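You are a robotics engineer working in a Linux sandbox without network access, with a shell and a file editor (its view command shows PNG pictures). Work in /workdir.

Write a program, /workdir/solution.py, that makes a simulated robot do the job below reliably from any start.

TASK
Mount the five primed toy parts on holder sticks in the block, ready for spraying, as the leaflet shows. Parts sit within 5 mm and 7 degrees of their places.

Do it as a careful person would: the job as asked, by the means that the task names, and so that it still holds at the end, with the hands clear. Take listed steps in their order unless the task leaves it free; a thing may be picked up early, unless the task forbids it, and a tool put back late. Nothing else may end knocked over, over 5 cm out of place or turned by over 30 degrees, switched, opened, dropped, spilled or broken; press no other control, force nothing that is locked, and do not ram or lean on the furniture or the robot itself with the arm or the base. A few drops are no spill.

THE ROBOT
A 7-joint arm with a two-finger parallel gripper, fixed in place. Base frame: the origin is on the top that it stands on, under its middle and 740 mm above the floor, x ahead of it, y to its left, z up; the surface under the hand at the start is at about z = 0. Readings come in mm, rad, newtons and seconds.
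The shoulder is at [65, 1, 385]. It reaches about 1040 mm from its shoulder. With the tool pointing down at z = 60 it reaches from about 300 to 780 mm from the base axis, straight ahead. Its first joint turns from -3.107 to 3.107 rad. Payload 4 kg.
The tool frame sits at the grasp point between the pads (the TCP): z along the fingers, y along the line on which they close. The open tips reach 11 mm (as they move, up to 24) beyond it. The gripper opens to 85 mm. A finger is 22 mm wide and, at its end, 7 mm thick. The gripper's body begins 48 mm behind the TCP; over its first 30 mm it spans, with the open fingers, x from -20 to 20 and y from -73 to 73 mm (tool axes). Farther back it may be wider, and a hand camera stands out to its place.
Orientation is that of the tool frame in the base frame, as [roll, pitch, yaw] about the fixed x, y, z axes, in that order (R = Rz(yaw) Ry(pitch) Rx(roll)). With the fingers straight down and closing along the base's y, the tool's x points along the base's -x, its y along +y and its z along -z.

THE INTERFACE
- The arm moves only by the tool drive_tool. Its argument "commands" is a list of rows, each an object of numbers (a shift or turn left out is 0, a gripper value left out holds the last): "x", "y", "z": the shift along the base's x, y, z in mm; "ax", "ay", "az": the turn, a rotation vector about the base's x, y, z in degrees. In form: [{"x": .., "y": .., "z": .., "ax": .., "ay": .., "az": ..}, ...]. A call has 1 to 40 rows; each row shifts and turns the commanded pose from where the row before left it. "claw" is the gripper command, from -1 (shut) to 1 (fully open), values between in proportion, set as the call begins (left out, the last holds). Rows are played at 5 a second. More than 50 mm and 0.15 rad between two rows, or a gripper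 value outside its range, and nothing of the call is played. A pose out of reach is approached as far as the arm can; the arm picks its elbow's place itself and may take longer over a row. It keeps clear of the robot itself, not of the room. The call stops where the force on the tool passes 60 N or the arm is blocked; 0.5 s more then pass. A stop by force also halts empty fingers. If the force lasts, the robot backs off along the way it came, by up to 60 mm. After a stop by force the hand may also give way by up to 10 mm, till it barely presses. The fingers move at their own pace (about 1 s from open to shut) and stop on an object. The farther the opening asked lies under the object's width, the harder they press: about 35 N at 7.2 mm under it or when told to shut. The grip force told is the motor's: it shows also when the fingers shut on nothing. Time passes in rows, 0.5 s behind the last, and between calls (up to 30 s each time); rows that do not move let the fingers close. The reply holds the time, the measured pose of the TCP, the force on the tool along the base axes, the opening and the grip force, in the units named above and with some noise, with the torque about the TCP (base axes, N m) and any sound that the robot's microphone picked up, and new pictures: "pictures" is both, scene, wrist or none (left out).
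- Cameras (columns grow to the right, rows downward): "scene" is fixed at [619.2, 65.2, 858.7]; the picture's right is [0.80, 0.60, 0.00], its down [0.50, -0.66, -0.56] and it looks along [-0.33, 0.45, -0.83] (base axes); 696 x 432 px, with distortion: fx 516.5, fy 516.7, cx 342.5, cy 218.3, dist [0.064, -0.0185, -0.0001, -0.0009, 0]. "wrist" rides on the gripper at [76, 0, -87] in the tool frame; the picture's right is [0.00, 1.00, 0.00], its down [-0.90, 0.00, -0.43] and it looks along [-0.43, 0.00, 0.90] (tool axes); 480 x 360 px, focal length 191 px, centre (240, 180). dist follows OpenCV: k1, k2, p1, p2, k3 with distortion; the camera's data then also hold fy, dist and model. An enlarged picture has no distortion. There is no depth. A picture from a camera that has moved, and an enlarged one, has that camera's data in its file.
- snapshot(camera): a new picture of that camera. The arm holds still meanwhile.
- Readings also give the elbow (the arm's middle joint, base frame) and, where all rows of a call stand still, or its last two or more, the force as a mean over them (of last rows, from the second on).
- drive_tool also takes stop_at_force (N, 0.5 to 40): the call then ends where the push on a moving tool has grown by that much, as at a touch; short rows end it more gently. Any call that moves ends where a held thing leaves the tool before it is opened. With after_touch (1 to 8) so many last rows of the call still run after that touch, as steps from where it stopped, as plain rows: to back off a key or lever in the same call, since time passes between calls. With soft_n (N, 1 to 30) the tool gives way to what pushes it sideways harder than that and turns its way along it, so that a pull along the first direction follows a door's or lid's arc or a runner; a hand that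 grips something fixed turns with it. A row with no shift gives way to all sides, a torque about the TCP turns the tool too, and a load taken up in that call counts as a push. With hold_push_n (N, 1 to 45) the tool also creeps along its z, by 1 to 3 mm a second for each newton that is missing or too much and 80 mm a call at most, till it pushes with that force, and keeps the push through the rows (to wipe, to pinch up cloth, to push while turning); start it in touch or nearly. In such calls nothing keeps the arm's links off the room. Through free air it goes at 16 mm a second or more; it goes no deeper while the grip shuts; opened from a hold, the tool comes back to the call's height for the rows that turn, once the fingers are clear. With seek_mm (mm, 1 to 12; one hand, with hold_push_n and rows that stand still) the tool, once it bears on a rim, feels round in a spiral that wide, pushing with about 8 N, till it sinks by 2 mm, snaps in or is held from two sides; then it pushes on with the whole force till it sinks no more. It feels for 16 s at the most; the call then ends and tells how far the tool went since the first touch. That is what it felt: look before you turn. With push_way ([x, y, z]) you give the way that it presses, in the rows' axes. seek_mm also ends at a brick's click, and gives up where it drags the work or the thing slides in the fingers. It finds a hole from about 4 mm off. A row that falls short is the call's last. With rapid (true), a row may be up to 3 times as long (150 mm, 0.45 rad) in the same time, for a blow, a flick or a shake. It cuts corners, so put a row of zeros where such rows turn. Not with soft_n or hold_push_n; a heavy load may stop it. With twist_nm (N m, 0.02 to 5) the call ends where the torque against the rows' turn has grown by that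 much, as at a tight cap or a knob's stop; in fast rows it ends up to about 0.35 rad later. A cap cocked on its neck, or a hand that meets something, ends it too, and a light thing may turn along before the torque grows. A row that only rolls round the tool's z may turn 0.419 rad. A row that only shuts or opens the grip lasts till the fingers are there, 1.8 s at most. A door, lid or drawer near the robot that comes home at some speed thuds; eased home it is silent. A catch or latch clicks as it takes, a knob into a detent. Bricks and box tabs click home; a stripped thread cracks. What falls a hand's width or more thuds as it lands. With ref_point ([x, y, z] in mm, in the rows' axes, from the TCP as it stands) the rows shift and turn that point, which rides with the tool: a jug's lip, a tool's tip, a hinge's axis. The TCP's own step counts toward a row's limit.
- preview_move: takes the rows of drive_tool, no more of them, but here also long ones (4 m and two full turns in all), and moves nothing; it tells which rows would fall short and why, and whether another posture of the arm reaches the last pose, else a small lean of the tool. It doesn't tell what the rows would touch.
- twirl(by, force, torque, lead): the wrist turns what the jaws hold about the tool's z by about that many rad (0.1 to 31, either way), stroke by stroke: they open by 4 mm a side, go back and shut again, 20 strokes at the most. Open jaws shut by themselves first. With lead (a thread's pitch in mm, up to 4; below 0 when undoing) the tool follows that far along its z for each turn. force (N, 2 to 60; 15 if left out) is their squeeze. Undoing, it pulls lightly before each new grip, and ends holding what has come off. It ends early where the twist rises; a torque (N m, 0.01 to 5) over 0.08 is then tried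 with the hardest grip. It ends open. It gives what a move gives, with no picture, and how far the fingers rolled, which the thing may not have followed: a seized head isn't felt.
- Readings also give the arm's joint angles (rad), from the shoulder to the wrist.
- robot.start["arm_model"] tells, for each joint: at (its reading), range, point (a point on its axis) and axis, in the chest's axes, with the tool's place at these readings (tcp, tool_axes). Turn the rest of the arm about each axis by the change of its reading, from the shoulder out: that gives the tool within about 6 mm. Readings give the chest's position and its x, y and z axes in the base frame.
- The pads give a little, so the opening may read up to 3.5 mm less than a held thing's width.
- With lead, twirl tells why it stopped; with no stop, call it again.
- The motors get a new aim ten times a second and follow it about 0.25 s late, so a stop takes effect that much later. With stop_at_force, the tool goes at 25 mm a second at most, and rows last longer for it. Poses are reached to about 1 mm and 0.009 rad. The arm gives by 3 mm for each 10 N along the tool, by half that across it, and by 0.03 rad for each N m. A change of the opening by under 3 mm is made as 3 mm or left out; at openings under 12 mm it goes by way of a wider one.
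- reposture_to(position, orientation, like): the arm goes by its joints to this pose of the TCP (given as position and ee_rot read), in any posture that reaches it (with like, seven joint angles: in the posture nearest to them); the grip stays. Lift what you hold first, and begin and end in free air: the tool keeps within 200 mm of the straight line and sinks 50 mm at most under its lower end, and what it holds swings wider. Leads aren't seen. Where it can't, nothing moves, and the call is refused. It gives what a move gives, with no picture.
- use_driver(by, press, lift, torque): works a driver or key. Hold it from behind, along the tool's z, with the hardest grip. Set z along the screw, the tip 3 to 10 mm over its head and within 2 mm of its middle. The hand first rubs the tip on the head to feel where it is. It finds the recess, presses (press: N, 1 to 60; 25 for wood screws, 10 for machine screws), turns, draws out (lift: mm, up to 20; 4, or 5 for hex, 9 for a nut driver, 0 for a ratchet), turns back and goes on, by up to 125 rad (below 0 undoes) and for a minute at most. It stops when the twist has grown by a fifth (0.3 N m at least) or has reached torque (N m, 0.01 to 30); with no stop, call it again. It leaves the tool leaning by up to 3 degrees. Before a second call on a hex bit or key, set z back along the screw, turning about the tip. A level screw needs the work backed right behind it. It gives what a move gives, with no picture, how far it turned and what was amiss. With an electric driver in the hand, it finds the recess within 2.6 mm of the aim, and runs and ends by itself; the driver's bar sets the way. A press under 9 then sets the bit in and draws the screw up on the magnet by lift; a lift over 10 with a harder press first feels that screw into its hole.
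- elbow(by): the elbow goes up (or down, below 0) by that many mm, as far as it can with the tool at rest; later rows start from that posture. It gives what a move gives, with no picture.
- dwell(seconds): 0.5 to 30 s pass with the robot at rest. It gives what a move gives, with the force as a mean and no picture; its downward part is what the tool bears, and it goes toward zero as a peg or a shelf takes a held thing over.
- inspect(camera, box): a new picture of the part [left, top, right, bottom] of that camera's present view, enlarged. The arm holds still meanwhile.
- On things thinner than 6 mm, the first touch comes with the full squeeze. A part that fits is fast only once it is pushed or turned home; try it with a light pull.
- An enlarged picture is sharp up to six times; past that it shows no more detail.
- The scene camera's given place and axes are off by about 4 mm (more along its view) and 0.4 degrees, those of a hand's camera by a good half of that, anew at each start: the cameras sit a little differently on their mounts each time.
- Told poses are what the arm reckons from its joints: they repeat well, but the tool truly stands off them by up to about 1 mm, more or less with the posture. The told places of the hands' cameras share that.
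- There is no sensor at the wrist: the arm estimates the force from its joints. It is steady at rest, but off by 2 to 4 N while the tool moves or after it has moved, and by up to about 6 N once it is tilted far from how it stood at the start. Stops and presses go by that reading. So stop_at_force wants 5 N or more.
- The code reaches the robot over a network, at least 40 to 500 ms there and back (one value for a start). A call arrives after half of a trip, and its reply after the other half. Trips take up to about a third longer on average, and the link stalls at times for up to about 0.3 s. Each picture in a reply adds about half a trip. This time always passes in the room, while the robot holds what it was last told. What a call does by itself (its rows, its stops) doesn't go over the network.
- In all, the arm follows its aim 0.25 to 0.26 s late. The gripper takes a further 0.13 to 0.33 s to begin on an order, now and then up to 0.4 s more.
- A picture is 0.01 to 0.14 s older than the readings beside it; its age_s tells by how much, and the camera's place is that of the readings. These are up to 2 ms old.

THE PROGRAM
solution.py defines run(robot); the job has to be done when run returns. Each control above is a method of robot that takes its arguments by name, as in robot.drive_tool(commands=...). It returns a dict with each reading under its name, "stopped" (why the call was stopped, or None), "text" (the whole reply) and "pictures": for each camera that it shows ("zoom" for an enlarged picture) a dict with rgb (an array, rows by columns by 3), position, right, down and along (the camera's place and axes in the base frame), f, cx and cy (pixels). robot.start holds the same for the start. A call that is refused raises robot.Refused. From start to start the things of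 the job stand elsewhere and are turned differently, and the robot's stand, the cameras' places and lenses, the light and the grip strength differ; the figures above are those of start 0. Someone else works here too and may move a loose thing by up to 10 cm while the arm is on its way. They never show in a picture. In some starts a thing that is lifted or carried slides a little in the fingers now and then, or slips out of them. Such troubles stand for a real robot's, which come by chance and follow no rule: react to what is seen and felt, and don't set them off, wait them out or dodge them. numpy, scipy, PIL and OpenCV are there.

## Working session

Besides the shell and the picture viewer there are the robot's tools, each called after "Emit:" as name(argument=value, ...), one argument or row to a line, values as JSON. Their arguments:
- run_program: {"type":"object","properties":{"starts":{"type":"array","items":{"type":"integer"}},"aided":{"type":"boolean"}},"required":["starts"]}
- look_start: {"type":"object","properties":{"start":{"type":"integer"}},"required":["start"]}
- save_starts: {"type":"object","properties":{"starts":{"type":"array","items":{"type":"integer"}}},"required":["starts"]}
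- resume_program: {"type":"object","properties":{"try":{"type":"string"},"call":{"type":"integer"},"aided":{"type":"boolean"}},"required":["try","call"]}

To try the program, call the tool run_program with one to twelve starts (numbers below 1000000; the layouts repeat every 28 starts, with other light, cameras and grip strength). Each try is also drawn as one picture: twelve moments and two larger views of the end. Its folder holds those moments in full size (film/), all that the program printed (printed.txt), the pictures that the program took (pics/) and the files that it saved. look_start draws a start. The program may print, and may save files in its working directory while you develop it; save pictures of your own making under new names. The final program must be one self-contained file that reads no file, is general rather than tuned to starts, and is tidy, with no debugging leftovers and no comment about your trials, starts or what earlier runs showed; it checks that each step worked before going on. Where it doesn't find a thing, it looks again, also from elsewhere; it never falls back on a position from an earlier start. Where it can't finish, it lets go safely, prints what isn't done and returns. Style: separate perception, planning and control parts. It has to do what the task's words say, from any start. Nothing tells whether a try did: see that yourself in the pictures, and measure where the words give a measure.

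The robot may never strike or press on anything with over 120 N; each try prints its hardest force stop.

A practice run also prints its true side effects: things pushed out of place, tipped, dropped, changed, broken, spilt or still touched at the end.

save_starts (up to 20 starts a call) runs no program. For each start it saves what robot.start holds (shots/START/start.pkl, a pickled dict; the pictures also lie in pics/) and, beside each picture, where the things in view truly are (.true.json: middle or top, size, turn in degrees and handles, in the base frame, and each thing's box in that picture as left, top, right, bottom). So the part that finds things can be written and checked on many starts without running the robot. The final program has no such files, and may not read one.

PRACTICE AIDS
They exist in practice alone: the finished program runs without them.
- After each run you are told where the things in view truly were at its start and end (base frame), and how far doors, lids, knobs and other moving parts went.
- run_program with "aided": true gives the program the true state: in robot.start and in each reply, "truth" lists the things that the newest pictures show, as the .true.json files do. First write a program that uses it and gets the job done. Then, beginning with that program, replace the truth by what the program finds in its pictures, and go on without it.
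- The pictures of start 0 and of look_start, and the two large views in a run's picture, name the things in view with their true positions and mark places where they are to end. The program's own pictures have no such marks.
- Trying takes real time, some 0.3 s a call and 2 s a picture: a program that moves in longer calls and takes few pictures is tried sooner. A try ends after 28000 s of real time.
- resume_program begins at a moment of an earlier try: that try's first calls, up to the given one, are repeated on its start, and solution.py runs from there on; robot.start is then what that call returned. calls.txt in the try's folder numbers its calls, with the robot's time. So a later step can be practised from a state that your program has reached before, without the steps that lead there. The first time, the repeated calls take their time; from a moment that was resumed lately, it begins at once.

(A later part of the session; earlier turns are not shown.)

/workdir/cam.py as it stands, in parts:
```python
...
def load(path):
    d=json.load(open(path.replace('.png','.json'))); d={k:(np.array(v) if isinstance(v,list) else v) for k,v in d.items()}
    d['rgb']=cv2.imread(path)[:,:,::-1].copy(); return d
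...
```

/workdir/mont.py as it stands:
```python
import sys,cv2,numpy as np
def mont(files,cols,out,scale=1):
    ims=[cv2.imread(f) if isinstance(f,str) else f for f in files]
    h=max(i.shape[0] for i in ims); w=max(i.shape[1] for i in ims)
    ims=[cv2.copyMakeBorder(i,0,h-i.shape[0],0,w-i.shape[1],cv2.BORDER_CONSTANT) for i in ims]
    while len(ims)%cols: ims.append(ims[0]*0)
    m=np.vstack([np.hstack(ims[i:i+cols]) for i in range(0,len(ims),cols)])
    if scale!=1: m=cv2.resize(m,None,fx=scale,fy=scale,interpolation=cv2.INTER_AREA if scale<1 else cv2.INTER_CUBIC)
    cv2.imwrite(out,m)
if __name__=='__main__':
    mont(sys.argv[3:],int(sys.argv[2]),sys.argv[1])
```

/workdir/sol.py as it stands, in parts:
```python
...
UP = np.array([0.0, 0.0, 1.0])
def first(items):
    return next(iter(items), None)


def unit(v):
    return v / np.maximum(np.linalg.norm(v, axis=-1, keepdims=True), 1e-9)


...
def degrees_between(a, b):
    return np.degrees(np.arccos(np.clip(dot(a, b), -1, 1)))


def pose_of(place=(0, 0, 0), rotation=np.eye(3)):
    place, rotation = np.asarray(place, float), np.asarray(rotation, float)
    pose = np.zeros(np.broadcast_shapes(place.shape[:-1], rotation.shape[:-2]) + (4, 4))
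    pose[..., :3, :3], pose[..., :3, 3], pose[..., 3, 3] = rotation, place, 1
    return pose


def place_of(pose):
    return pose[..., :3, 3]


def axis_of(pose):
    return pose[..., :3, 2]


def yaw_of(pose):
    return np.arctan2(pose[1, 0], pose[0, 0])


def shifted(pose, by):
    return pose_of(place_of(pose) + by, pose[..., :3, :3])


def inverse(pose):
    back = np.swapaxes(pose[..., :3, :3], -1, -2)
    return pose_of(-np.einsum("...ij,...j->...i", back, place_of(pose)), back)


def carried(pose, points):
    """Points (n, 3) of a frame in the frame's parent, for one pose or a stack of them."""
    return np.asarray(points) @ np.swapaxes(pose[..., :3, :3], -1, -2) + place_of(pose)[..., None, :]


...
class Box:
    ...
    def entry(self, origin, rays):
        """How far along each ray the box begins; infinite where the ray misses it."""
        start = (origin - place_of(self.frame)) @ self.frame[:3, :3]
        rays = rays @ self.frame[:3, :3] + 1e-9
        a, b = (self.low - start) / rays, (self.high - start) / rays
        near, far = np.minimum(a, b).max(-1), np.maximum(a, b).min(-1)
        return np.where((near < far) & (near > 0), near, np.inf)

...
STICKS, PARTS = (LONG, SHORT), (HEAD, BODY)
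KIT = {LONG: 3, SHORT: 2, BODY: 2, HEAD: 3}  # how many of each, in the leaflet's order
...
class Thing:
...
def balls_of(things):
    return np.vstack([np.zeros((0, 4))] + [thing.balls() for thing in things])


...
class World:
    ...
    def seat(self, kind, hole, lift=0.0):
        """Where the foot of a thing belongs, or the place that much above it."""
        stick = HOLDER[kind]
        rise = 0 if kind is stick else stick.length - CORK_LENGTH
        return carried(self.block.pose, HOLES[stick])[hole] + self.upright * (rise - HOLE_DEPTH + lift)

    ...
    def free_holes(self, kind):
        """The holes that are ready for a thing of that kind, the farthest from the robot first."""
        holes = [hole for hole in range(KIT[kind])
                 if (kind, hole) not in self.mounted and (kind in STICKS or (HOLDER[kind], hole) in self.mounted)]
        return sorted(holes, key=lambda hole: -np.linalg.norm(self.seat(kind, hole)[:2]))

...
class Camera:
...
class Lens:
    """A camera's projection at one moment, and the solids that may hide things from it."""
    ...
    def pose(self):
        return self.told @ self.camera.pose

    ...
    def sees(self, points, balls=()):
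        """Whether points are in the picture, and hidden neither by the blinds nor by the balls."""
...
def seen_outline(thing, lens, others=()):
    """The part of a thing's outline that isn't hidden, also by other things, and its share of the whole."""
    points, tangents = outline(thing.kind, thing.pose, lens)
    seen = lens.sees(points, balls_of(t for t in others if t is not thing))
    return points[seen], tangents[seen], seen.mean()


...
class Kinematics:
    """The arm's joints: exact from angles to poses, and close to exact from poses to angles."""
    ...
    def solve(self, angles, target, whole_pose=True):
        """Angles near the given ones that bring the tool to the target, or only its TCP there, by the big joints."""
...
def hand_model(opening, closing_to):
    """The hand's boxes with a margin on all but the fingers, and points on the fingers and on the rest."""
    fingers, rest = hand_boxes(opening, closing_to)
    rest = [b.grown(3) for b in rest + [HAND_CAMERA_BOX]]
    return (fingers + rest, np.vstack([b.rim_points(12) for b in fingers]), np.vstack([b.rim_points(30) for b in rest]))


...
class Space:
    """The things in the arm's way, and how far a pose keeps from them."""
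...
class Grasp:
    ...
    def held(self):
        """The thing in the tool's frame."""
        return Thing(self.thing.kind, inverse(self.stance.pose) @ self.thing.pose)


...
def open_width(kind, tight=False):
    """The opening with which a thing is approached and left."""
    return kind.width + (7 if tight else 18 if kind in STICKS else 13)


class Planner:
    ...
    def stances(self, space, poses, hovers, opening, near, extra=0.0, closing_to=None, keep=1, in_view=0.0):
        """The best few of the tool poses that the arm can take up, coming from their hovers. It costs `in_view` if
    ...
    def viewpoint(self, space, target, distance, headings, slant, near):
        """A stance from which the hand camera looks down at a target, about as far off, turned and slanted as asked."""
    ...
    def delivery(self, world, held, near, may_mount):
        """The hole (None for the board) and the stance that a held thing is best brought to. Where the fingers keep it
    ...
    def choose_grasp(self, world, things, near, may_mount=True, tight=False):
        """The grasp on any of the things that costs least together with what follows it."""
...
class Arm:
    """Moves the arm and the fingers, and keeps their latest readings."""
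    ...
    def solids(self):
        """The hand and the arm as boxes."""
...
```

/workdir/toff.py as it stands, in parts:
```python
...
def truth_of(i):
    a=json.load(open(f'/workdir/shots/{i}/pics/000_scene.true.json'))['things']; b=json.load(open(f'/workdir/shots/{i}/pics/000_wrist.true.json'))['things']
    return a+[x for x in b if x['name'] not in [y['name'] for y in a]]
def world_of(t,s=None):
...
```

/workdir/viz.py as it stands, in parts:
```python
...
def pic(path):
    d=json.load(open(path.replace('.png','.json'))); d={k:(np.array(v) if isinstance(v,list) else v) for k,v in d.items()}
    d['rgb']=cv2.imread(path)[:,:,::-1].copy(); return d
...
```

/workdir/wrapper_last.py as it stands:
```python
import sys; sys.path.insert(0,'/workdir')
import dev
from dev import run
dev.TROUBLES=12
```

View /workdir/my/f235.png

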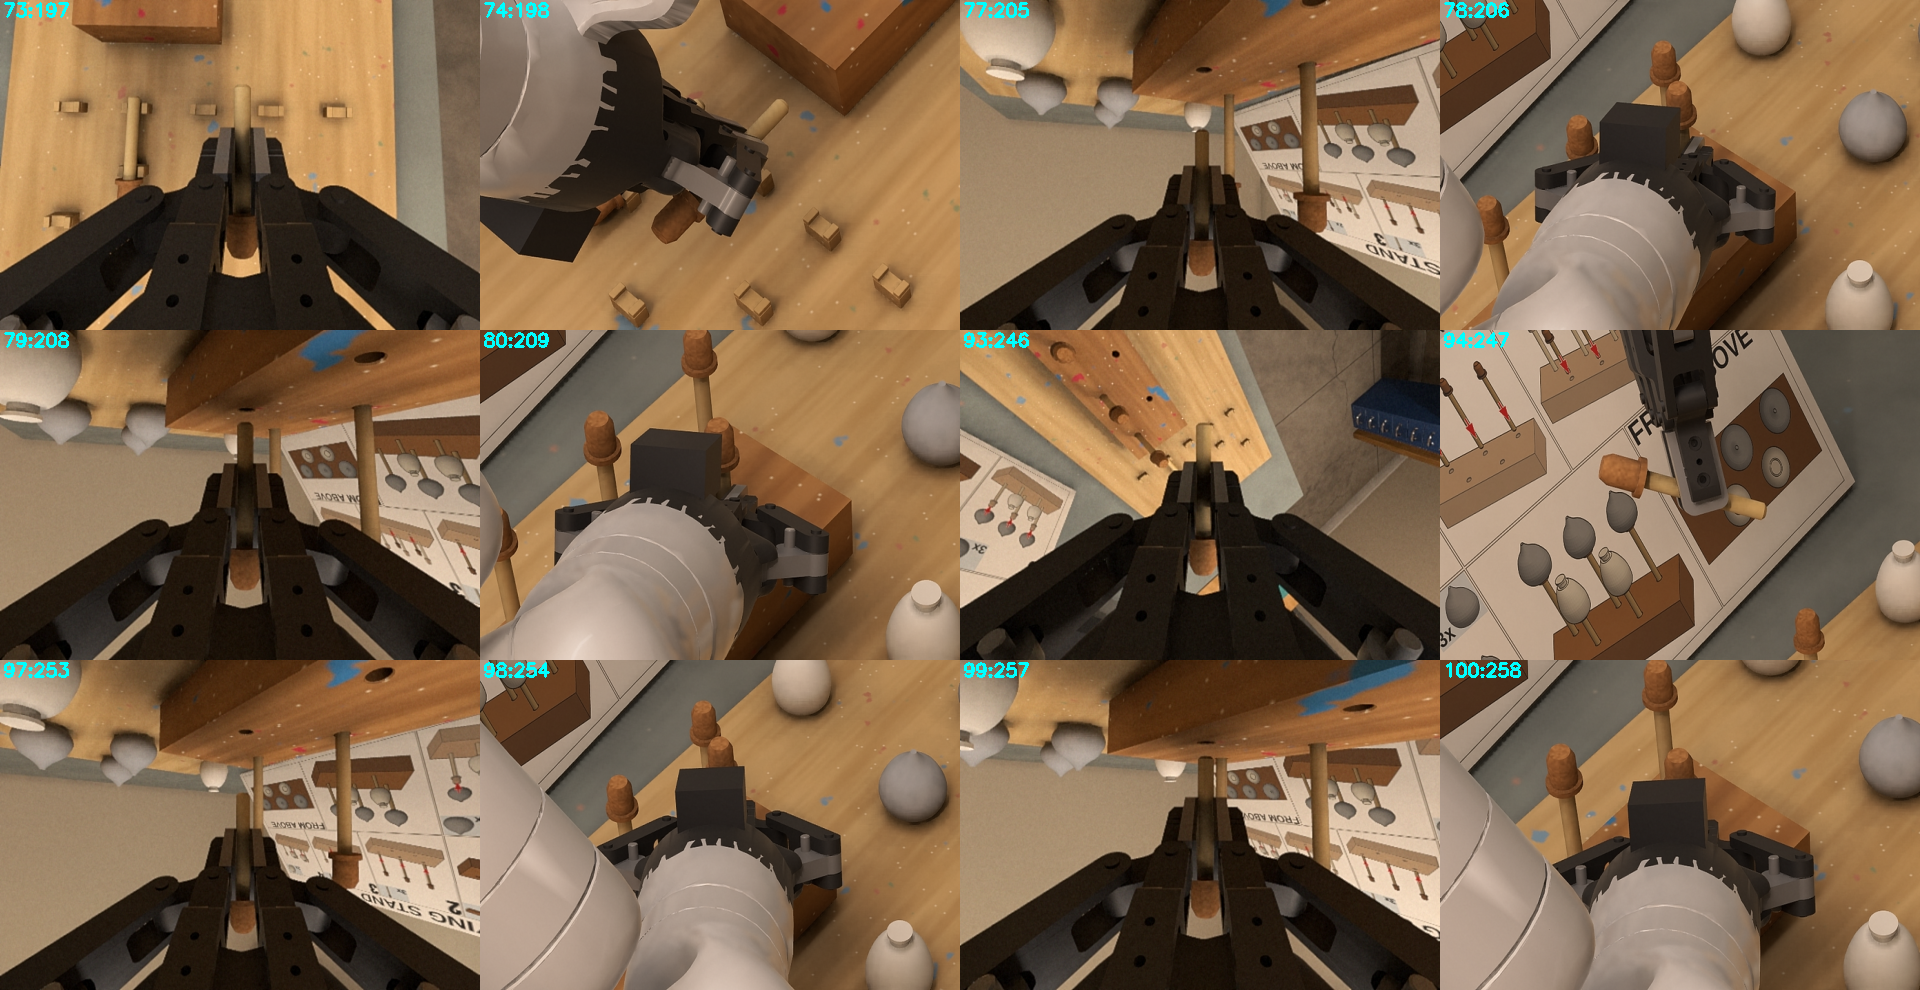

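```bash
cd /workdir; cat toff.py; cat t35.py | head -70; nproc
```

```text
import json,pickle,time,sys,numpy as np
from sol import *
np.set_printoptions(precision=2,suppress=True,linewidth=170)
NAMES={'long holder stick':LONG,'short holder stick':SHORT,'primed toy head':HEAD,'primed toy body':BODY}
def truth_of(i):
    a=json.load(open(f'/workdir/shots/{i}/pics/000_scene.true.json'))['things']; b=json.load(open(f'/workdir/shots/{i}/pics/000_wrist.true.json'))['things']
    return a+[x for x in b if x['name'] not in [y['name'] for y in a]]
def world_of(t,s=None):
    g=lambda n:[x for x in t if n in x['name']]
    L=sorted(g('long'),key=lambda x:0); ya=np.radians(L[0]['yaw']-90); d=np.array([np.cos(ya),np.sin(ya),0])
    c=np.mean([x['centre'] for x in L],0)+210*d; c[2]=12
    w=World(Thing(BOARD,pose_of(c,yawed(ya))))
    w.rack=np.eye(4)
    b=g('block')[0]; w.block=Thing(BLOCK,pose_of(np.add(b['centre'],[0,0,20]),yawed(np.radians(b['yaw']))))
    if g('leaflet'):
        l=g('leaflet')[0]; R=yawed(np.radians(l['yaw'])); w.leaflet=Thing(LEAFLET,pose_of(np.array(l['centre'])*[1,1,0]-R[:,1]*96.5,R))
    elif s:
        w.leaflet=find_leaflet([View(s['pictures']['scene'],Camera('scene'))],w.board)
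    for x in t:
        k=NAMES.get(x['name'])
        if k in STICKS:
            w.loose.append(Thing(k,pose_of(np.array(x['centre'])+d*k.length/2,aligning(UP,-d))))
        elif k:
            ax=UP if not x['tilt'] else yawed(np.radians(x['yaw']))@turn([0,np.radians(x['tilt']),0])@UP
            w.loose.append(Thing(k,pose_of(np.array(x['centre'])-ax*k.length/2,aligning(UP,ax))))
    return w
RT=[]; SHOW=False; WAY=False; WAYS=[]
def simulate(i,w=None,dump=True):
    s=pickle.load(open(f'/workdir/shots/{i}/start.pkl','rb')); K=Kinematics(s); P=Planner(K,Lens(s['pictures']['scene'],Camera('scene'))); w=w or world_of(truth_of(i),s); q=np.array(s['joint angles'])
    t0=time.time(); out=[]
    q=P.viewpoint(Space(w),w.board.middle,450,yaw_of(w.board.pose)+np.array([0,np.pi]),0,q).angles
    def route(tag,*a):
        t1=time.time(); r=P.route(w,*a); RT.append(time.time()-t1)
        if not r:
            out.append(tag)
            if dump: print(tag,i,a[0],a[1],P.room_along(Space(w),np.array(a[:2]),a[2],a[3] if len(a)>3 else None))
        return r
    for trip in range(16):
        at={t.kind for t in w.loose}; kind=next((k for k in KIT if k in at and w.free_holes(k)),None)
        if not kind: break
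        g=P.choose_grasp(w,[t for t in w.loose if t.kind is kind],q)
        if not g:
            out.append(f'{kind.name[0].upper()}-NOGRASP'); w.loose.remove(next(t for t in w.loose if t.kind is kind)); continue
        route('NOR1',q,g.stance.angles,open_width(kind))
        w.loose.remove(g.thing); held=g.held
        q0=K.solve(g.stance.angles,shifted(g.stance.pose,UP*12)); lift=place_of(g.stance.hover)-place_of(g.stance.pose)-UP*2
        sh=P.lift_off(w,held,q0,lift); q1=K.solve(q0,shifted(g.stance.pose,UP*12+sh))
        yy=lambda p:carried(inverse(w.board.pose),[p])[0][1]
        out.append(f'y{yy(g.thing.middle):.0f}>{yy(g.thing.middle+sh):.0f}')
        hole,st=P.delivery(w,held,q1,True)
        r=route('NOR2',q1,st.angles,kind.width,held)
        if r:
            pts=np.concatenate([np.linspace(a,b,12) for a,b in zip([q1]+r,r)]); pp=place_of(K.forward(pts)[0]); out.append(f'<{len(r)},{max(abs(yy(p)) for p in pp):.0f},{pp[:,2].max():.0f}>')
        out.append(f"{kind.name[0].upper()}{hole if hole is not None else 'SET'}:{g.stance.cost:.1f}+{st.cost:.1f}({degrees_between(axis_of(g.stance.pose),-UP):.0f}/{degrees_between(axis_of(st.pose),-UP):.0f})")
        q=st.angles
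        if SHOW:
            t1=time.time(); sh=P.showing(w,held,q); out.append('NOSHOW' if not sh else f'[{sh.cost:.1f}]')
            if sh: route('NOR3',q,sh.angles,kind.width,held)
        if hole is None: w.loose.append(Thing(kind,st.pose@held.pose))
        else: w.mounted[kind,hole]=Thing(kind,pose_of(w.seat(kind,hole)))
        if WAY:
            qs=K.solve(st.angles,st.pose); op,cl=P.way_out(Space(w),st.pose,qs,kind); d=place_of(cl)-place_of(st.pose)
            path=shifted(st.pose,np.outer(np.linspace(0,1,20),d)); tips,rm=Space(w).hand_room(path,op)
            WAYS.append(f"{kind.name[0]}{degrees_between(axis_of(st.pose),-UP):.0f}:o{op:.0f},a{degrees_between(unit(d),UP):.0f},l{np.linalg.norm(d):.0f},r{rm.min():.1f}/{rm[-1]:.0f}")
    print(i,f'{time.time()-t0:.0f}s',' '.join(WAYS if WAY else out),flush=True); WAYS.clear()
if __name__=='__main__':
  for i in map(int,sys.argv[1:]): simulate(i)
"""Whole job planned offline with the real way out; reports route failures and the least real room on all routes."""
import sys,time,pickle,numpy as np
import toff; from toff import *
import importlib.util
spec=importlib.util.spec_from_file_location('old','final_solution.py'); old=importlib.util.module_from_spec(spec); sys.modules['old']=old; spec.loader.exec_module(old)
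def least(P,w,start,r,opening,held):
    qs=np.vstack([np.linspace(a,b,int(abs(a-b).max()/.01)+2) for a,b in zip([start]+r,r)])
    return P.room_along(Space(w),qs,opening,held)[1].min()
def sim(i):
    s=pickle.load(open(f'/workdir/shots/{i}/start.pkl','rb')); K=Kinematics(s); P=Planner(K,Lens(s['pictures']['scene'],Camera('scene'))); w=world_of(truth_of(i),s); q=np.array(s['joint angles'])
    O=old.Planner(K,None); view=lambda q:P.viewpoint(Space(w),w.board.middle,450,yaw_of(w.board.pose)+np.array([0,np.pi]),0,q).angles
    q=view(q); out=[]; ts=[]; new=[]; olds=[]
    def route(tag,a,b,op,held=None):
        t=time.time(); r=P.route(w,a,b,op,held); ts.append(time.time()-t)
        if r: new.append(least(P,w,a,r,op,held))
        else: out.append(tag+str(P.room_along(Space(w),np.array([a,b]),op,held)[1].min(0)))
        ro=O.route(Space(w,ground=UNDER_PART_HEIGHT),a,b,op,held)
        if ro: olds.append(least(P,w,a,ro,op,held))
        else: out.append('old'+tag)
    for trip in range(16):
        at={t.kind for t in w.loose}; kind=next((k for k in KIT if k in at and w.free_holes(k)),None)
        if not kind: break
        g=P.choose_grasp(w,[t for t in w.loose if t.kind is kind],q)
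        if not g: out.append('NOGRASP'); break
        route('NOR1',q,g.stance.angles,open_width(kind)); w.loose.remove(g.thing); held=g.held
        q0=K.solve(g.stance.angles,shifted(g.stance.pose,UP*12)); sh=P.lift_off(w,held,q0,place_of(g.stance.hover)-place_of(g.stance.pose))
        q1=K.solve(q0,shifted(g.stance.pose,UP*12+sh)); hole,st=P.delivery(w,held,q1,True); route('NOR2',q1,st.angles,kind.width,held)
        if hole is None: w.loose.append(Thing(kind,st.pose@held.pose))
        else: w.mounted[kind,hole]=Thing(kind,pose_of(w.seat(kind,hole)))
        qs=K.solve(st.angles,st.pose); op,cl=P.way_out(Space(w),st.pose,qs,kind); q=K.solve(qs,cl)
        route('NOR3',q,view(q),op)
    print(i,'least new %.1f old %.1f (n<3: %d)'%(min(new),min(olds),(np.array(olds)<3).sum()),'time mean %.1f max %.1f'%(np.mean(ts),max(ts)),out,flush=True)
for i in map(int,sys.argv[1:]): sim(i)
2
```

```bash
cd /workdir; cat > t36.py <<'E'
"""How often the mounting stance hides the seat from the scene camera, for several costs."""
import sys,time,pickle,numpy as np
import toff; from toff import *
IV=float(sys.argv[1])
def hid(P,held,tools):
    eyes = carried(inverse(tools), [P.scene_lens.eye])[:, 0]
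    return np.min([b.entry(eyes, unit(place_of(held.pose) - eyes)) for b in hand_model(40, None)[0]], 0) < np.inf
def placing(self, space, held, poses, near, extra):
    tools = poses @ inverse(held.pose)
    in_view = IV if held.kind in STICKS else 0.6
    extra = extra + in_view * hid(self,held,tools) + 0.35 * np.radians(degrees_between(axis_of(tools), -UP)) ** 4
    return first(self.stances(space, tools, shifted(tools, UP * self.HOVER), open_width(held.kind), near, extra, held.kind.width, in_view=in_view))
Planner.placing=placing
from sol import Arm
class A: pass
def seen(P,K,w,st,held,hole):
    a=A(); a.kinematics=K; a.pose=shifted(st.pose,UP*33); a.angles=K.solve(st.angles,a.pose); a.opening=held.kind.width
    L=P.scene_lens; L.blinds=Arm.solids(a); th=Thing(held.kind,a.pose@held.pose)
    m=w.seat(held.kind,hole,25)
    sh=seen_outline(th,L,w.things)[2]; r=L.sees(np.array([place_of(th.pose),m]),balls_of(w.things)); L.blinds=[]
    return sh,r
def sim(i):
    s=pickle.load(open(f'/workdir/shots/{i}/start.pkl','rb')); K=Kinematics(s); P=Planner(K,Lens(s['pictures']['scene'],Camera('scene'))); w=world_of(truth_of(i),s); q=np.array(s['joint angles'])
    q=P.viewpoint(Space(w),w.board.middle,450,yaw_of(w.board.pose)+np.array([0,np.pi]),0,q).angles; out=[]
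    for trip in range(9):
        at={t.kind for t in w.loose}; kind=next((k for k in KIT if k in at and w.free_holes(k)),None)
        if kind not in STICKS: break
        g=P.choose_grasp(w,[t for t in w.loose if t.kind is kind],q)
        if not g: out.append('NOGRASP'); break
        w.loose.remove(g.thing); held=g.held
        hole,st=P.delivery(w,held,g.stance.angles,True)
        if hole is None: w.loose.append(Thing(kind,st.pose@held.pose)); out.append('SET')
        else:
            sh,r=seen(P,K,w,st,held,hole)
            out.append(f"{kind.name[0]}{'F' if r[0] else '-'}{'M' if r[1] else '-'}{sh:.1f} c{g.stance.cost:.1f}+{st.cost:.1f} t{degrees_between(axis_of(st.pose),-UP):.0f} |")
            w.mounted[kind,hole]=Thing(kind,pose_of(w.seat(kind,hole)))
        q=st.angles
    print(i,*out,flush=True)
for i in map(int,sys.argv[2:]): sim(i)
E
export OMP_NUM_THREADS=1 OPENBLAS_NUM_THREADS=1; (timeout 550 python3 t36.py 1.5 $(seq 0 27) > t36a.txt 2>&1 &) ; timeout 550 python3 t36.py 4 $(seq 0 27) > t36b.txt 2>&1; sleep 5; cat t36a.txt; echo; cat t36b.txt
```

```text
0 lFM0.7 c1.1+1.0 t60 | lFM0.7 c2.0+1.8 t70 | l--0.5 c4.7+3.5 t75 | sFM0.8 c1.4+1.8 t45 | sFM0.8 c4.9+2.1 t45 |
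1 lFM0.8 c0.9+0.7 t55 | lFM0.8 c0.7+0.9 t55 | lFM0.9 c0.9+0.6 t45 | s--0.7 c0.8+1.8 t55 | sFM0.7 c1.7+1.3 t40 |
2 lFM0.8 c1.0+0.8 t55 | lFM0.8 c0.7+0.7 t50 | lFM0.9 c0.9+1.2 t65 | sFM0.7 c0.9+1.8 t60 | sFM0.8 c1.3+1.7 t55 |
3 lFM0.8 c1.4+2.0 t75 | lFM0.8 c2.9+2.2 t80 | lFM0.8 c5.2+2.7 t85 | s-M0.6 c3.6+4.1 t70 | s-M0.7 c5.1+5.6 t75 |
4 lFM0.8 c0.8+1.2 t60 | lFM0.8 c0.7+1.0 t60 | lFM0.8 c2.7+0.5 t35 | s--0.4 c1.0+3.2 t55 | s--0.2 c2.0+2.8 t40 |
5 lFM0.8 c1.0+0.9 t55 | lFM0.8 c0.7+0.7 t50 | lFM0.9 c3.1+0.7 t40 | s--0.0 c1.0+3.0 t50 | s--0.3 c1.2+3.2 t55 |
6 lFM0.8 c1.1+1.2 t65 | lFM0.8 c0.9+2.6 t75 | lFM0.7 c2.8+2.6 t75 | s--0.2 c1.8+3.4 t60 | s--0.0 c2.3+3.7 t70 |
7 lFM0.8 c0.6+0.9 t60 | lFM0.9 c0.9+0.9 t55 | lFM0.9 c0.8+0.9 t50 | sFM0.7 c1.1+3.1 t45 | sFM0.7 c1.3+2.8 t60 |
8 lFM0.4 c0.9+1.0 t55 | lFM0.3 c1.0+0.9 t50 | lFM0.4 c1.4+0.5 t40 | sFM0.5 c1.5+1.3 t45 | sFM0.4 c1.3+2.0 t45 |
9 lFM0.8 c1.2+0.9 t60 | lFM0.3 c1.2+0.6 t45 | lFM0.2 c4.3+0.5 t25 | sFM0.8 c1.0+1.6 t55 | sFM0.8 c3.2+1.7 t40 |
10 lFM0.8 c0.7+1.0 t50 | lFM0.8 c1.1+0.7 t45 | lFM0.8 c0.9+0.8 t45 | s--0.2 c1.6+2.8 t45 | s--0.3 c1.2+3.5 t45 |
11 lFM0.8 c0.9+0.8 t55 | lFM0.8 c0.7+0.7 t50 | lFM0.8 c1.0+0.7 t45 | sFM0.7 c2.0+1.4 t60 | sFM0.7 c2.2+1.1 t60 |
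12 lFM0.8 c1.9+1.9 t75 | lFM0.8 c2.9+2.0 t75 | lFM0.8 c3.9+2.3 t80 | sFM0.8 c3.2+2.3 t70 | sFM0.7 c3.2+3.0 t75 |
13 lFM0.8 c1.3+0.8 t55 | lFM0.2 c1.2+0.7 t45 | lFM0.6 c4.9+0.5 t25 | sFM0.1 c2.5+1.0 t40 | s--0.3 c3.2+2.9 t55 |
14 lFM0.8 c1.0+0.8 t55 | lFM0.8 c0.7+0.7 t50 | lFM0.8 c1.1+1.7 t75 | sFM0.8 c1.4+1.5 t50 | sFM0.7 c1.2+1.5 t45 |
15 lFM0.6 c1.2+1.0 t55 | lFM0.6 c1.7+0.6 t40 | lFM0.9 c6.0+0.9 t30 | sFM0.1 c1.9+1.6 t40 | sFM0.1 c4.1+1.7 t35 |
16 lFM0.5 c1.0+1.0 t55 | lFM0.3 c0.9+1.0 t55 | lFM0.5 c2.8+0.5 t35 | sFM0.1 c2.7+1.2 t40 | s-M0.1 c2.1+2.7 t45 |
17 lFM0.4 c1.0+0.9 t55 | lFM0.4 c0.9+0.9 t50 | lFM0.5 c2.9+0.5 t35 | s-M0.3 c1.1+3.2 t45 | s--0.2 c1.8+3.4 t60 |
18 lFM0.8 c0.6+1.0 t60 | lFM0.8 c0.9+1.0 t65 | lFM0.8 c0.7+0.6 t50 | sFM0.8 c0.9+1.3 t45 | sFM0.8 c0.9+1.4 t45 |
19 lFM0.8 c1.3+0.7 t50 | lFM0.8 c1.3+0.6 t40 | lFM0.9 c5.2+0.5 t30 | s-M0.0 c1.6+3.0 t40 | s-M0.0 c3.6+3.4 t35 |
20 lFM0.7 c1.2+0.8 t55 | lFM0.8 c3.0+1.1 t55 | l--0.6 c5.3+2.2 t80 | s--0.1 c1.0+3.1 t45 | s--0.6 c3.7+2.3 t70 |
21 lFM0.8 c1.2+1.0 t60 | lFM0.7 c1.8+1.0 t40 | lFM0.8 c5.5+0.9 t35 | sFM0.7 c1.7+1.7 t60 | sFM0.8 c5.0+3.0 t75 |
22 lFM0.8 c0.6+1.1 t65 | lFM0.8 c0.8+1.0 t60 | lFM0.8 c2.7+0.7 t35 | sFM0.7 c1.5+3.1 t45 | sFM0.7 c3.0+1.4 t50 |
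23 lFM0.4 c0.9+1.0 t55 | lFM0.6 c0.9+1.0 t55 | lFM0.6 c2.1+0.5 t40 | sFM0.2 c1.9+1.5 t40 | s-M0.1 c1.3+3.2 t45 |

0 lFM0.7 c1.1+1.0 t60 | lFM0.7 c2.0+1.8 t70 | l--0.6 c4.9+3.5 t85 | sFM0.8 c0.9+1.8 t45 | sFM0.8 c4.9+2.1 t45 |
1 lFM0.8 c0.9+0.7 t55 | lFM0.8 c0.7+0.9 t55 | lFM0.9 c0.9+0.6 t45 | s--0.7 c0.8+1.8 t55 | sFM0.7 c1.7+1.3 t40 |
2 lFM0.8 c1.0+0.8 t55 | lFM0.8 c0.7+0.7 t50 | lFM0.9 c0.9+1.2 t65 | sFM0.7 c0.9+1.8 t60 | sFM0.8 c1.3+1.7 t55 |
3 lFM0.8 c1.4+2.0 t75 | lFM0.8 c2.9+2.2 t80 | lFM0.8 c5.2+2.7 t85 | s-M0.6 c3.6+6.6 t70 | s-M0.7 c5.1+8.1 t75 |
4 lFM0.8 c0.8+1.2 t60 | lFM0.8 c0.7+1.0 t60 | lFM0.8 c2.7+0.5 t35 | s--0.4 c1.0+5.7 t55 | s--0.2 c2.0+5.3 t40 |
5 lFM0.8 c1.0+0.9 t55 | lFM0.8 c0.7+0.7 t50 | lFM0.9 c3.1+0.7 t40 | s--0.0 c1.0+5.5 t50 | s--0.3 c1.2+5.7 t55 |
6 lFM0.8 c1.1+1.2 t65 | lFM0.8 c0.9+2.6 t75 | lFM0.7 c2.8+2.6 t75 | s--0.2 c1.8+5.9 t60 | s--0.0 c2.3+6.2 t70 |
7 lFM0.8 c0.6+0.9 t60 | lFM0.9 c0.9+0.9 t55 | lFM0.9 c0.8+0.9 t50 | sFM0.8 c2.9+2.7 t50 | sFM0.7 c1.2+5.7 t55 |
8 lFM0.4 c0.9+1.0 t55 | lFM0.3 c1.0+0.9 t50 | lFM0.4 c1.4+0.5 t40 | sFM0.5 c1.5+1.3 t45 | sFM0.4 c1.3+2.0 t45 |
9 lFM0.8 c1.2+0.9 t60 | lFM0.3 c1.2+0.6 t45 | lFM0.2 c4.3+0.5 t25 | sFM0.8 c1.0+1.6 t55 | sFM0.8 c3.2+1.7 t40 |
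10 lFM0.8 c0.7+1.0 t50 | lFM0.8 c1.1+0.7 t45 | lFM0.8 c0.9+0.8 t45 | s--0.2 c1.6+5.3 t45 | s--0.3 c1.2+6.0 t45 |
11 lFM0.8 c0.9+0.8 t55 | lFM0.8 c0.7+0.7 t50 | lFM0.8 c1.0+0.7 t45 | sFM0.7 c2.0+1.4 t60 | sFM0.7 c2.2+1.1 t60 |
12 lFM0.8 c1.9+1.9 t75 | lFM0.8 c2.9+2.0 t75 | lFM0.8 c3.9+2.3 t80 | sFM0.8 c3.2+2.3 t70 | sFM0.7 c3.2+3.0 t75 |
13 lFM0.8 c1.3+0.8 t55 | lFM0.2 c1.2+0.7 t45 | lFM0.6 c4.9+0.5 t25 | sFM0.1 c2.5+1.0 t40 | sFM0.8 c4.2+1.9 t45 |
14 lFM0.8 c1.0+0.8 t55 | lFM0.8 c0.7+0.7 t50 | lFM0.8 c1.1+1.7 t75 | sFM0.8 c1.4+1.5 t50 | sFM0.7 c1.2+1.5 t45 |
15 lFM0.6 c1.2+1.0 t55 | lFM0.6 c1.7+0.6 t40 | lFM0.9 c6.0+0.9 t30 | sFM0.1 c1.9+1.6 t40 | sFM0.1 c4.1+1.7 t35 |
16 lFM0.5 c1.0+1.0 t55 | lFM0.3 c0.9+1.0 t55 | lFM0.5 c2.8+0.5 t35 | sFM0.1 c2.7+1.2 t40 | s-M0.1 c2.1+5.2 t45 |
17 lFM0.4 c1.0+0.9 t55 | lFM0.4 c0.9+0.9 t50 | lFM0.5 c2.9+0.5 t35 | s-M0.3 c1.1+5.7 t45 | s--0.2 c1.8+5.9 t60 |
18 lFM0.8 c0.6+1.0 t60 | lFM0.8 c0.9+1.0 t65 | lFM0.8 c0.7+0.6 t50 | sFM0.8 c0.9+1.3 t45 | sFM0.8 c0.9+1.4 t45 |
19 lFM0.8 c1.3+0.7 t50 | lFM0.8 c1.3+0.6 t40 | lFM0.9 c5.2+0.5 t30 | s-M0.0 c1.6+5.5 t40 | s-M0.0 c3.6+5.9 t35 |
20 lFM0.7 c1.2+0.8 t55 | lFM0.8 c3.0+1.1 t55 | l--0.6 c5.3+2.2 t80 | s--0.6 c1.4+2.7 t65 | s--0.6 c3.9+2.5 t75 |
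```

```bash
cd /workdir; md5sum solution.py sol.py; cat runs/052_start235/pics/197_zoom.json; echo; cat runs/052_start235/pics/198_zoom.json; echo; grep -n "HAND_CAMERA\b\|^def held_play\|^def can_be_held\|^def cork_room\|^LONG\|^SHORT\|def stick" -A3 src/1_model.py | head -90
```

```text
30f40b5519268cf5c76f8b68a1cc96ed  solution.py
30f40b5519268cf5c76f8b68a1cc96ed  sol.py
{"position": [468.3, 214.5, 220.5], "right": [1.0, 0.0062, -0.0028], "down": [0.0059, -0.9963, -0.0856], "along": [-0.0034, 0.0855, -0.9963], "f": 285.3, "cx": 245.2, "cy": 113.5, "age_s": 0.11}
{"position": [886.8, -50.3, 781.9], "right": [0.8027, 0.5964, 0.0], "down": [0.4447, -0.5985, -0.6664], "along": [-0.3975, 0.5349, -0.7456], "f": 2515.7, "cx": 950.3, "cy": -136.3, "age_s": 0.125}
179:LONG = holder_stick("long stick", 120)
180:SHORT = holder_stick("short stick", 82)
181-HEAD = Lathe(
182-    "head",
183-    [(12.5, 0), (15.0, 1.3), (17.2, 3), (19.1, 5), (20.3, 7), (21.2, 9), (21.9, 11), (22.3, 13), (22.5, 16), (21.8, 19),
--
347:def cork_room(stick, poses):
348-    """For poses of a held stick in the tool frame: how far its collar and its cork keep from the fingers."""
349-    rims = np.vstack([circle(radius, height * UP, 20)[0] for radius, height in stick.profile[3:7]])
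350-    tip = finger_reach(stick.width)
--
355:def can_be_held(kind, poses):
356-    """For poses in the tool frame: whether a thing is between the pads, and no part of it in the fingers."""
357-    if kind in PARTS:
358-        return np.full(poses.shape[:-2], True)
--
365:HAND_CAMERA = pose_of((76, 0, -87), np.array([[0, 1, 0], [-0.9026, 0, -0.4305], [-0.4305, 0, 0.9026]]).T)
366:SIGHT_PAST_FINGERS = HAND_CAMERA @ pose_of(rotation=turn([np.radians(13), 0, 0]))
```

```bash
cd /workdir; cat viz.py; ls runs/*/log.txt | wc -l; grep -h "push " runs/*/log.txt | awk '{print $3}' | sort | uniq -c
```

```text
import cv2,numpy as np,json,pickle
import sol
from sol import *
from mont import mont
np.set_printoptions(precision=2,suppress=True,linewidth=170)
def pic(path):
    d=json.load(open(path.replace('.png','.json'))); d={k:(np.array(v) if isinstance(v,list) else v) for k,v in d.items()}
    d['rgb']=cv2.imread(path)[:,:,::-1].copy(); return d
def draw(view,things,rgb=None,scale=1,balls=(),crop=None):
    if rgb is None: rgb=view.rgb
    im=cv2.resize(rgb[:,:,::-1],None,fx=scale,fy=scale,interpolation=cv2.INTER_CUBIC).copy()
    allp=[]
    for t in things:
        p,tg=outline(t.kind,t.pose,view); s=view.sees(p,balls); u=(view.project(p)+.5)*scale-.5
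        allp.append(u)
        for x,ok in zip(u,s):
            if abs(x).max()<1e4: cv2.circle(im,tuple(int(round(v*8)) for v in x),8,(0,255,0) if ok else (0,0,255),-1,cv2.LINE_AA,3)
        x=u.min(0)
        if abs(x).max()<1e4: cv2.putText(im,f'{t.kind.name[:2]}{t.match:.2f}',(int(x[0]),int(x[1])-3),0,.4,(255,0,0),1)
    if crop is not None:
        u=np.vstack(allp); a=np.maximum(u.min(0)-crop,0).astype(int); b=(u.max(0)+crop).astype(int); im=im[a[1]:b[1],a[0]:b[0]]
    return im
_init=View.__init__
def _keep(self,picture,*a,**k):
    _init(self,picture,*a,**k); self.rgb=picture['rgb']; self.picture=picture
View.__init__=_keep
def load_log(path):
    log=pickle.load(open(path+'/log.pkl','rb')); cams={'scene':Camera('scene'),'wrist':Camera('wrist')}
    for e in log:
        e['view']=View(e['picture'],cams[e['cam']],[Box(*b) for b in e['blinds']])
    return log,cams

def pack(v): return dict(picture=v.picture,cam=(v.camera.name,v.camera.pose),blinds=[(b.frame,b.low,b.high) for b in v.blinds])
def unpack(d): return View(d['picture'],Camera(*d['cam']),[Box(*b) for b in d['blinds']])
KINDS={k.name:k for k in KIT}
ALLK={k.name:k for k in list(KIT)+[BOARD,BLOCK,LEAFLET]}
def pack_world(w):
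    p=lambda t:t and (t.kind.name,t.pose)
    return dict(board=p(w.board),leaflet=p(w.leaflet),block=p(w.block),rack=w.rack,loose=[p(t) for t in w.loose],mounted={(k.name,h):p(t) for (k,h),t in w.mounted.items()})
def unpack_world(d):
    u=lambda t:t and Thing(ALLK[t[0]],t[1])
    return World(u(d['board']),u(d['leaflet']),u(d['block']),(d['rack'] if abs(d['rack'][:3,3]).max()<30 else inverse(d['board'][1])@d['rack']) if isinstance(d['rack'],np.ndarray) else (pose_of((0,-4,0)) if d['rack'] else None),[u(t) for t in d['loose']],{(ALLK[k],h):u(t) for (k,h),t in d['mounted'].items()})
73
     85 False
    679 True
```

```bash
cd /workdir; cat > t37.py <<'E'
from viz import *
import glob,os
R='runs/052_start235/pics/'
pics=sorted((int(os.path.basename(p).split('_')[0]),p) for p in glob.glob(R+'*.png'))
num=dict(pics)
ims=[]
# all wrist pictures re-projected into one virtual camera
for n in (197,205,208,216,224,246,253,257,265,273,280,288,309):
    c=[k for k in num if abs(k-n)<=1 and pic(num[k])['rgb'].shape[1]==480]
    if not c: print(n,'none'); continue
    n=c[0]; d=pic(num[n]); f=d['f']; F=700; 
    M=np.array([[F/f,0,100-d['cx']*F/f],[0,F/f,130-d['cy']*F/f]])
    im=cv2.warpAffine(d['rgb'][:,:,::-1],M,(200,560),flags=cv2.INTER_CUBIC)
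    for y in range(0,560,40): cv2.line(im,(0,y),(200,y),(255,255,0),1)
    cv2.putText(im,str(n),(3,16),0,.6,(0,255,255),2); ims.append(im)
cv2.imwrite('my/f235b.png',np.hstack(ims))
print([k for k in num if 190<k<320])
E
python3 t37.py
```

```text
309 none
[197, 198, 203, 204, 205, 206, 208, 209, 216, 217, 225, 226, 237, 238, 239, 240, 241, 242, 243, 244, 246, 247, 251, 252, 253, 254, 257, 258, 265, 266, 273, 274, 281, 282, 289, 290, 300, 301, 302, 303, 304, 305, 306, 307, 311, 312]
```

View /workdir/my/f235b.png

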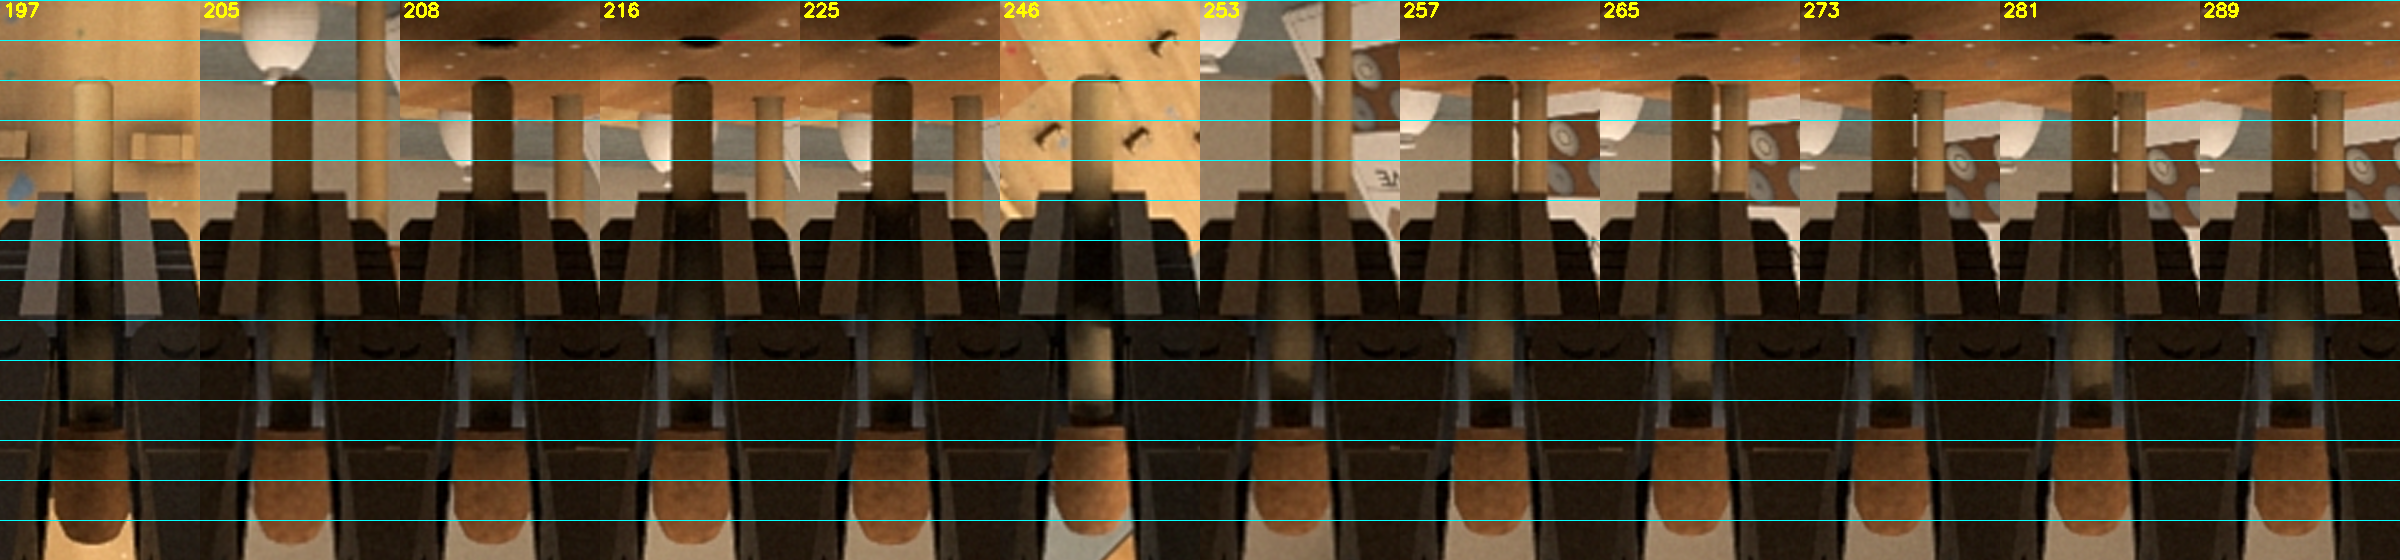

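```bash
cd /workdir; cp wrapper_last.py solution.py; for r in runs/03[5-9]*/log.txt runs/04*/log.txt runs/05*/log.txt; do echo $r $(grep -c "push True" $r) $(grep -c "push False" $r); done
```

```text
runs/035_start101/log.txt 10 1
runs/035_start102/log.txt 10 1
runs/035_start103/log.txt 10 2
runs/035_start104/log.txt 10 1
runs/035_start105/log.txt 12 0
runs/035_start52/log.txt 10 0
runs/036_start106/log.txt 10 3
runs/036_start110/log.txt 10 0
runs/036_start111/log.txt 10 1
runs/036_start118/log.txt 3 0
runs/036_start120/log.txt 10 1
runs/036_start124/log.txt 10 0
runs/037_start118/log.txt 11 0
runs/037_start138/log.txt 10 0
runs/037_start139/log.txt 11 6
runs/037_start143/log.txt 30 0
runs/037_start148/log.txt 10 0
runs/037_start152/log.txt 12 2
runs/038_start139/log.txt 10 3
runs/038_start143/log.txt 12 0
runs/038_start166/log.txt 10 0
runs/038_start171/log.txt 10 2
runs/040_start202/log.txt 10 0
runs/040_start204/log.txt 13 0
runs/043_start209/log.txt 10 9
runs/043_start213/log.txt 10 6
runs/044_start203/log.txt 3 0
runs/044_start213/log.txt 4 0
runs/045_start203/log.txt 5 0
runs/045_start213/log.txt 4 0
runs/051_start224/log.txt 7 2
runs/051_start227/log.txt 7 1
```

Emit:
run_program(
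  starts=[235],
)

```text
start 235: the program ran to its end; ended at 1057 s after 704 calls; force stops 0; side effects: none; picture: runs/056_start235/film.png
truly, at the start (base frame, mm): stick block middle [408.0, 385.0, 32.0], turned 89.0 degrees; long holder stick middle [534.0, 173.0, 25.0], turned 179.0 degrees; long holder stick middle [438.0, 175.0, 25.0], turned 179.0 degrees; long holder stick middle [342.0, 176.0, 25.0], turned 179.0 degrees; short holder stick middle [486.0, 193.0, 25.0], turned 179.0 degrees; short holder stick middle [390.0, 194.0, 25.0], turned 179.0 degrees; primed toy head middle [449.0, 579.0, 34.0], turned -2.0 degrees; primed toy head middle [443.0, 680.0, 34.0], turned 127.0 degrees; primed toy head middle [521.0, 602.0, 34.0], turned 167.0 degrees; primed toy body middle [525.0, 459.0, 37.0], turned -56.0 degrees; primed toy body middle [332.0, 610.0, 37.0], turned 9.0 degrees; work board middle [438.0, 385.0, 12.0], turned 89.0 degrees
truly, at the end (base frame, mm): stick block middle [409.0, 385.0, 32.0], turned 89.0 degrees; long holder stick middle [387.0, 385.0, 87.0], turned -85.0 degrees; long holder stick middle [388.0, 456.0, 87.0], turned -53.0 degrees; long holder stick middle [385.0, 315.0, 87.0], turned 5.0 degrees; short holder stick middle [431.0, 420.0, 68.0], turned -43.0 degrees; short holder stick middle [430.0, 349.0, 68.0], turned -65.0 degrees; primed toy head middle [388.0, 456.0, 152.0], turned 9.0 degrees; primed toy head middle [386.0, 315.0, 152.0], turned -44.0 degrees; primed toy head middle [387.0, 385.0, 152.0], turned -179.0 degrees; primed toy body middle [431.0, 420.0, 117.0], turned -54.0 degrees; primed toy body middle [430.0, 349.0, 117.0], turned -91.0 degrees; work board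 middle [438.0, 385.0, 12.0], turned 89.0 degrees; spraying stand leaflet middle [141.0, 476.0, 133.0], turned 95.0 degrees
A long stick sits askew.; Trouble: the short stick doesn't go onto its seat; Trouble: the short stick doesn't go onto its seat; Trouble: the short stick doesn't go onto its seat; Trouble: the short stick doesn't go onto its seat; All five parts are mounted. [1111s]
```

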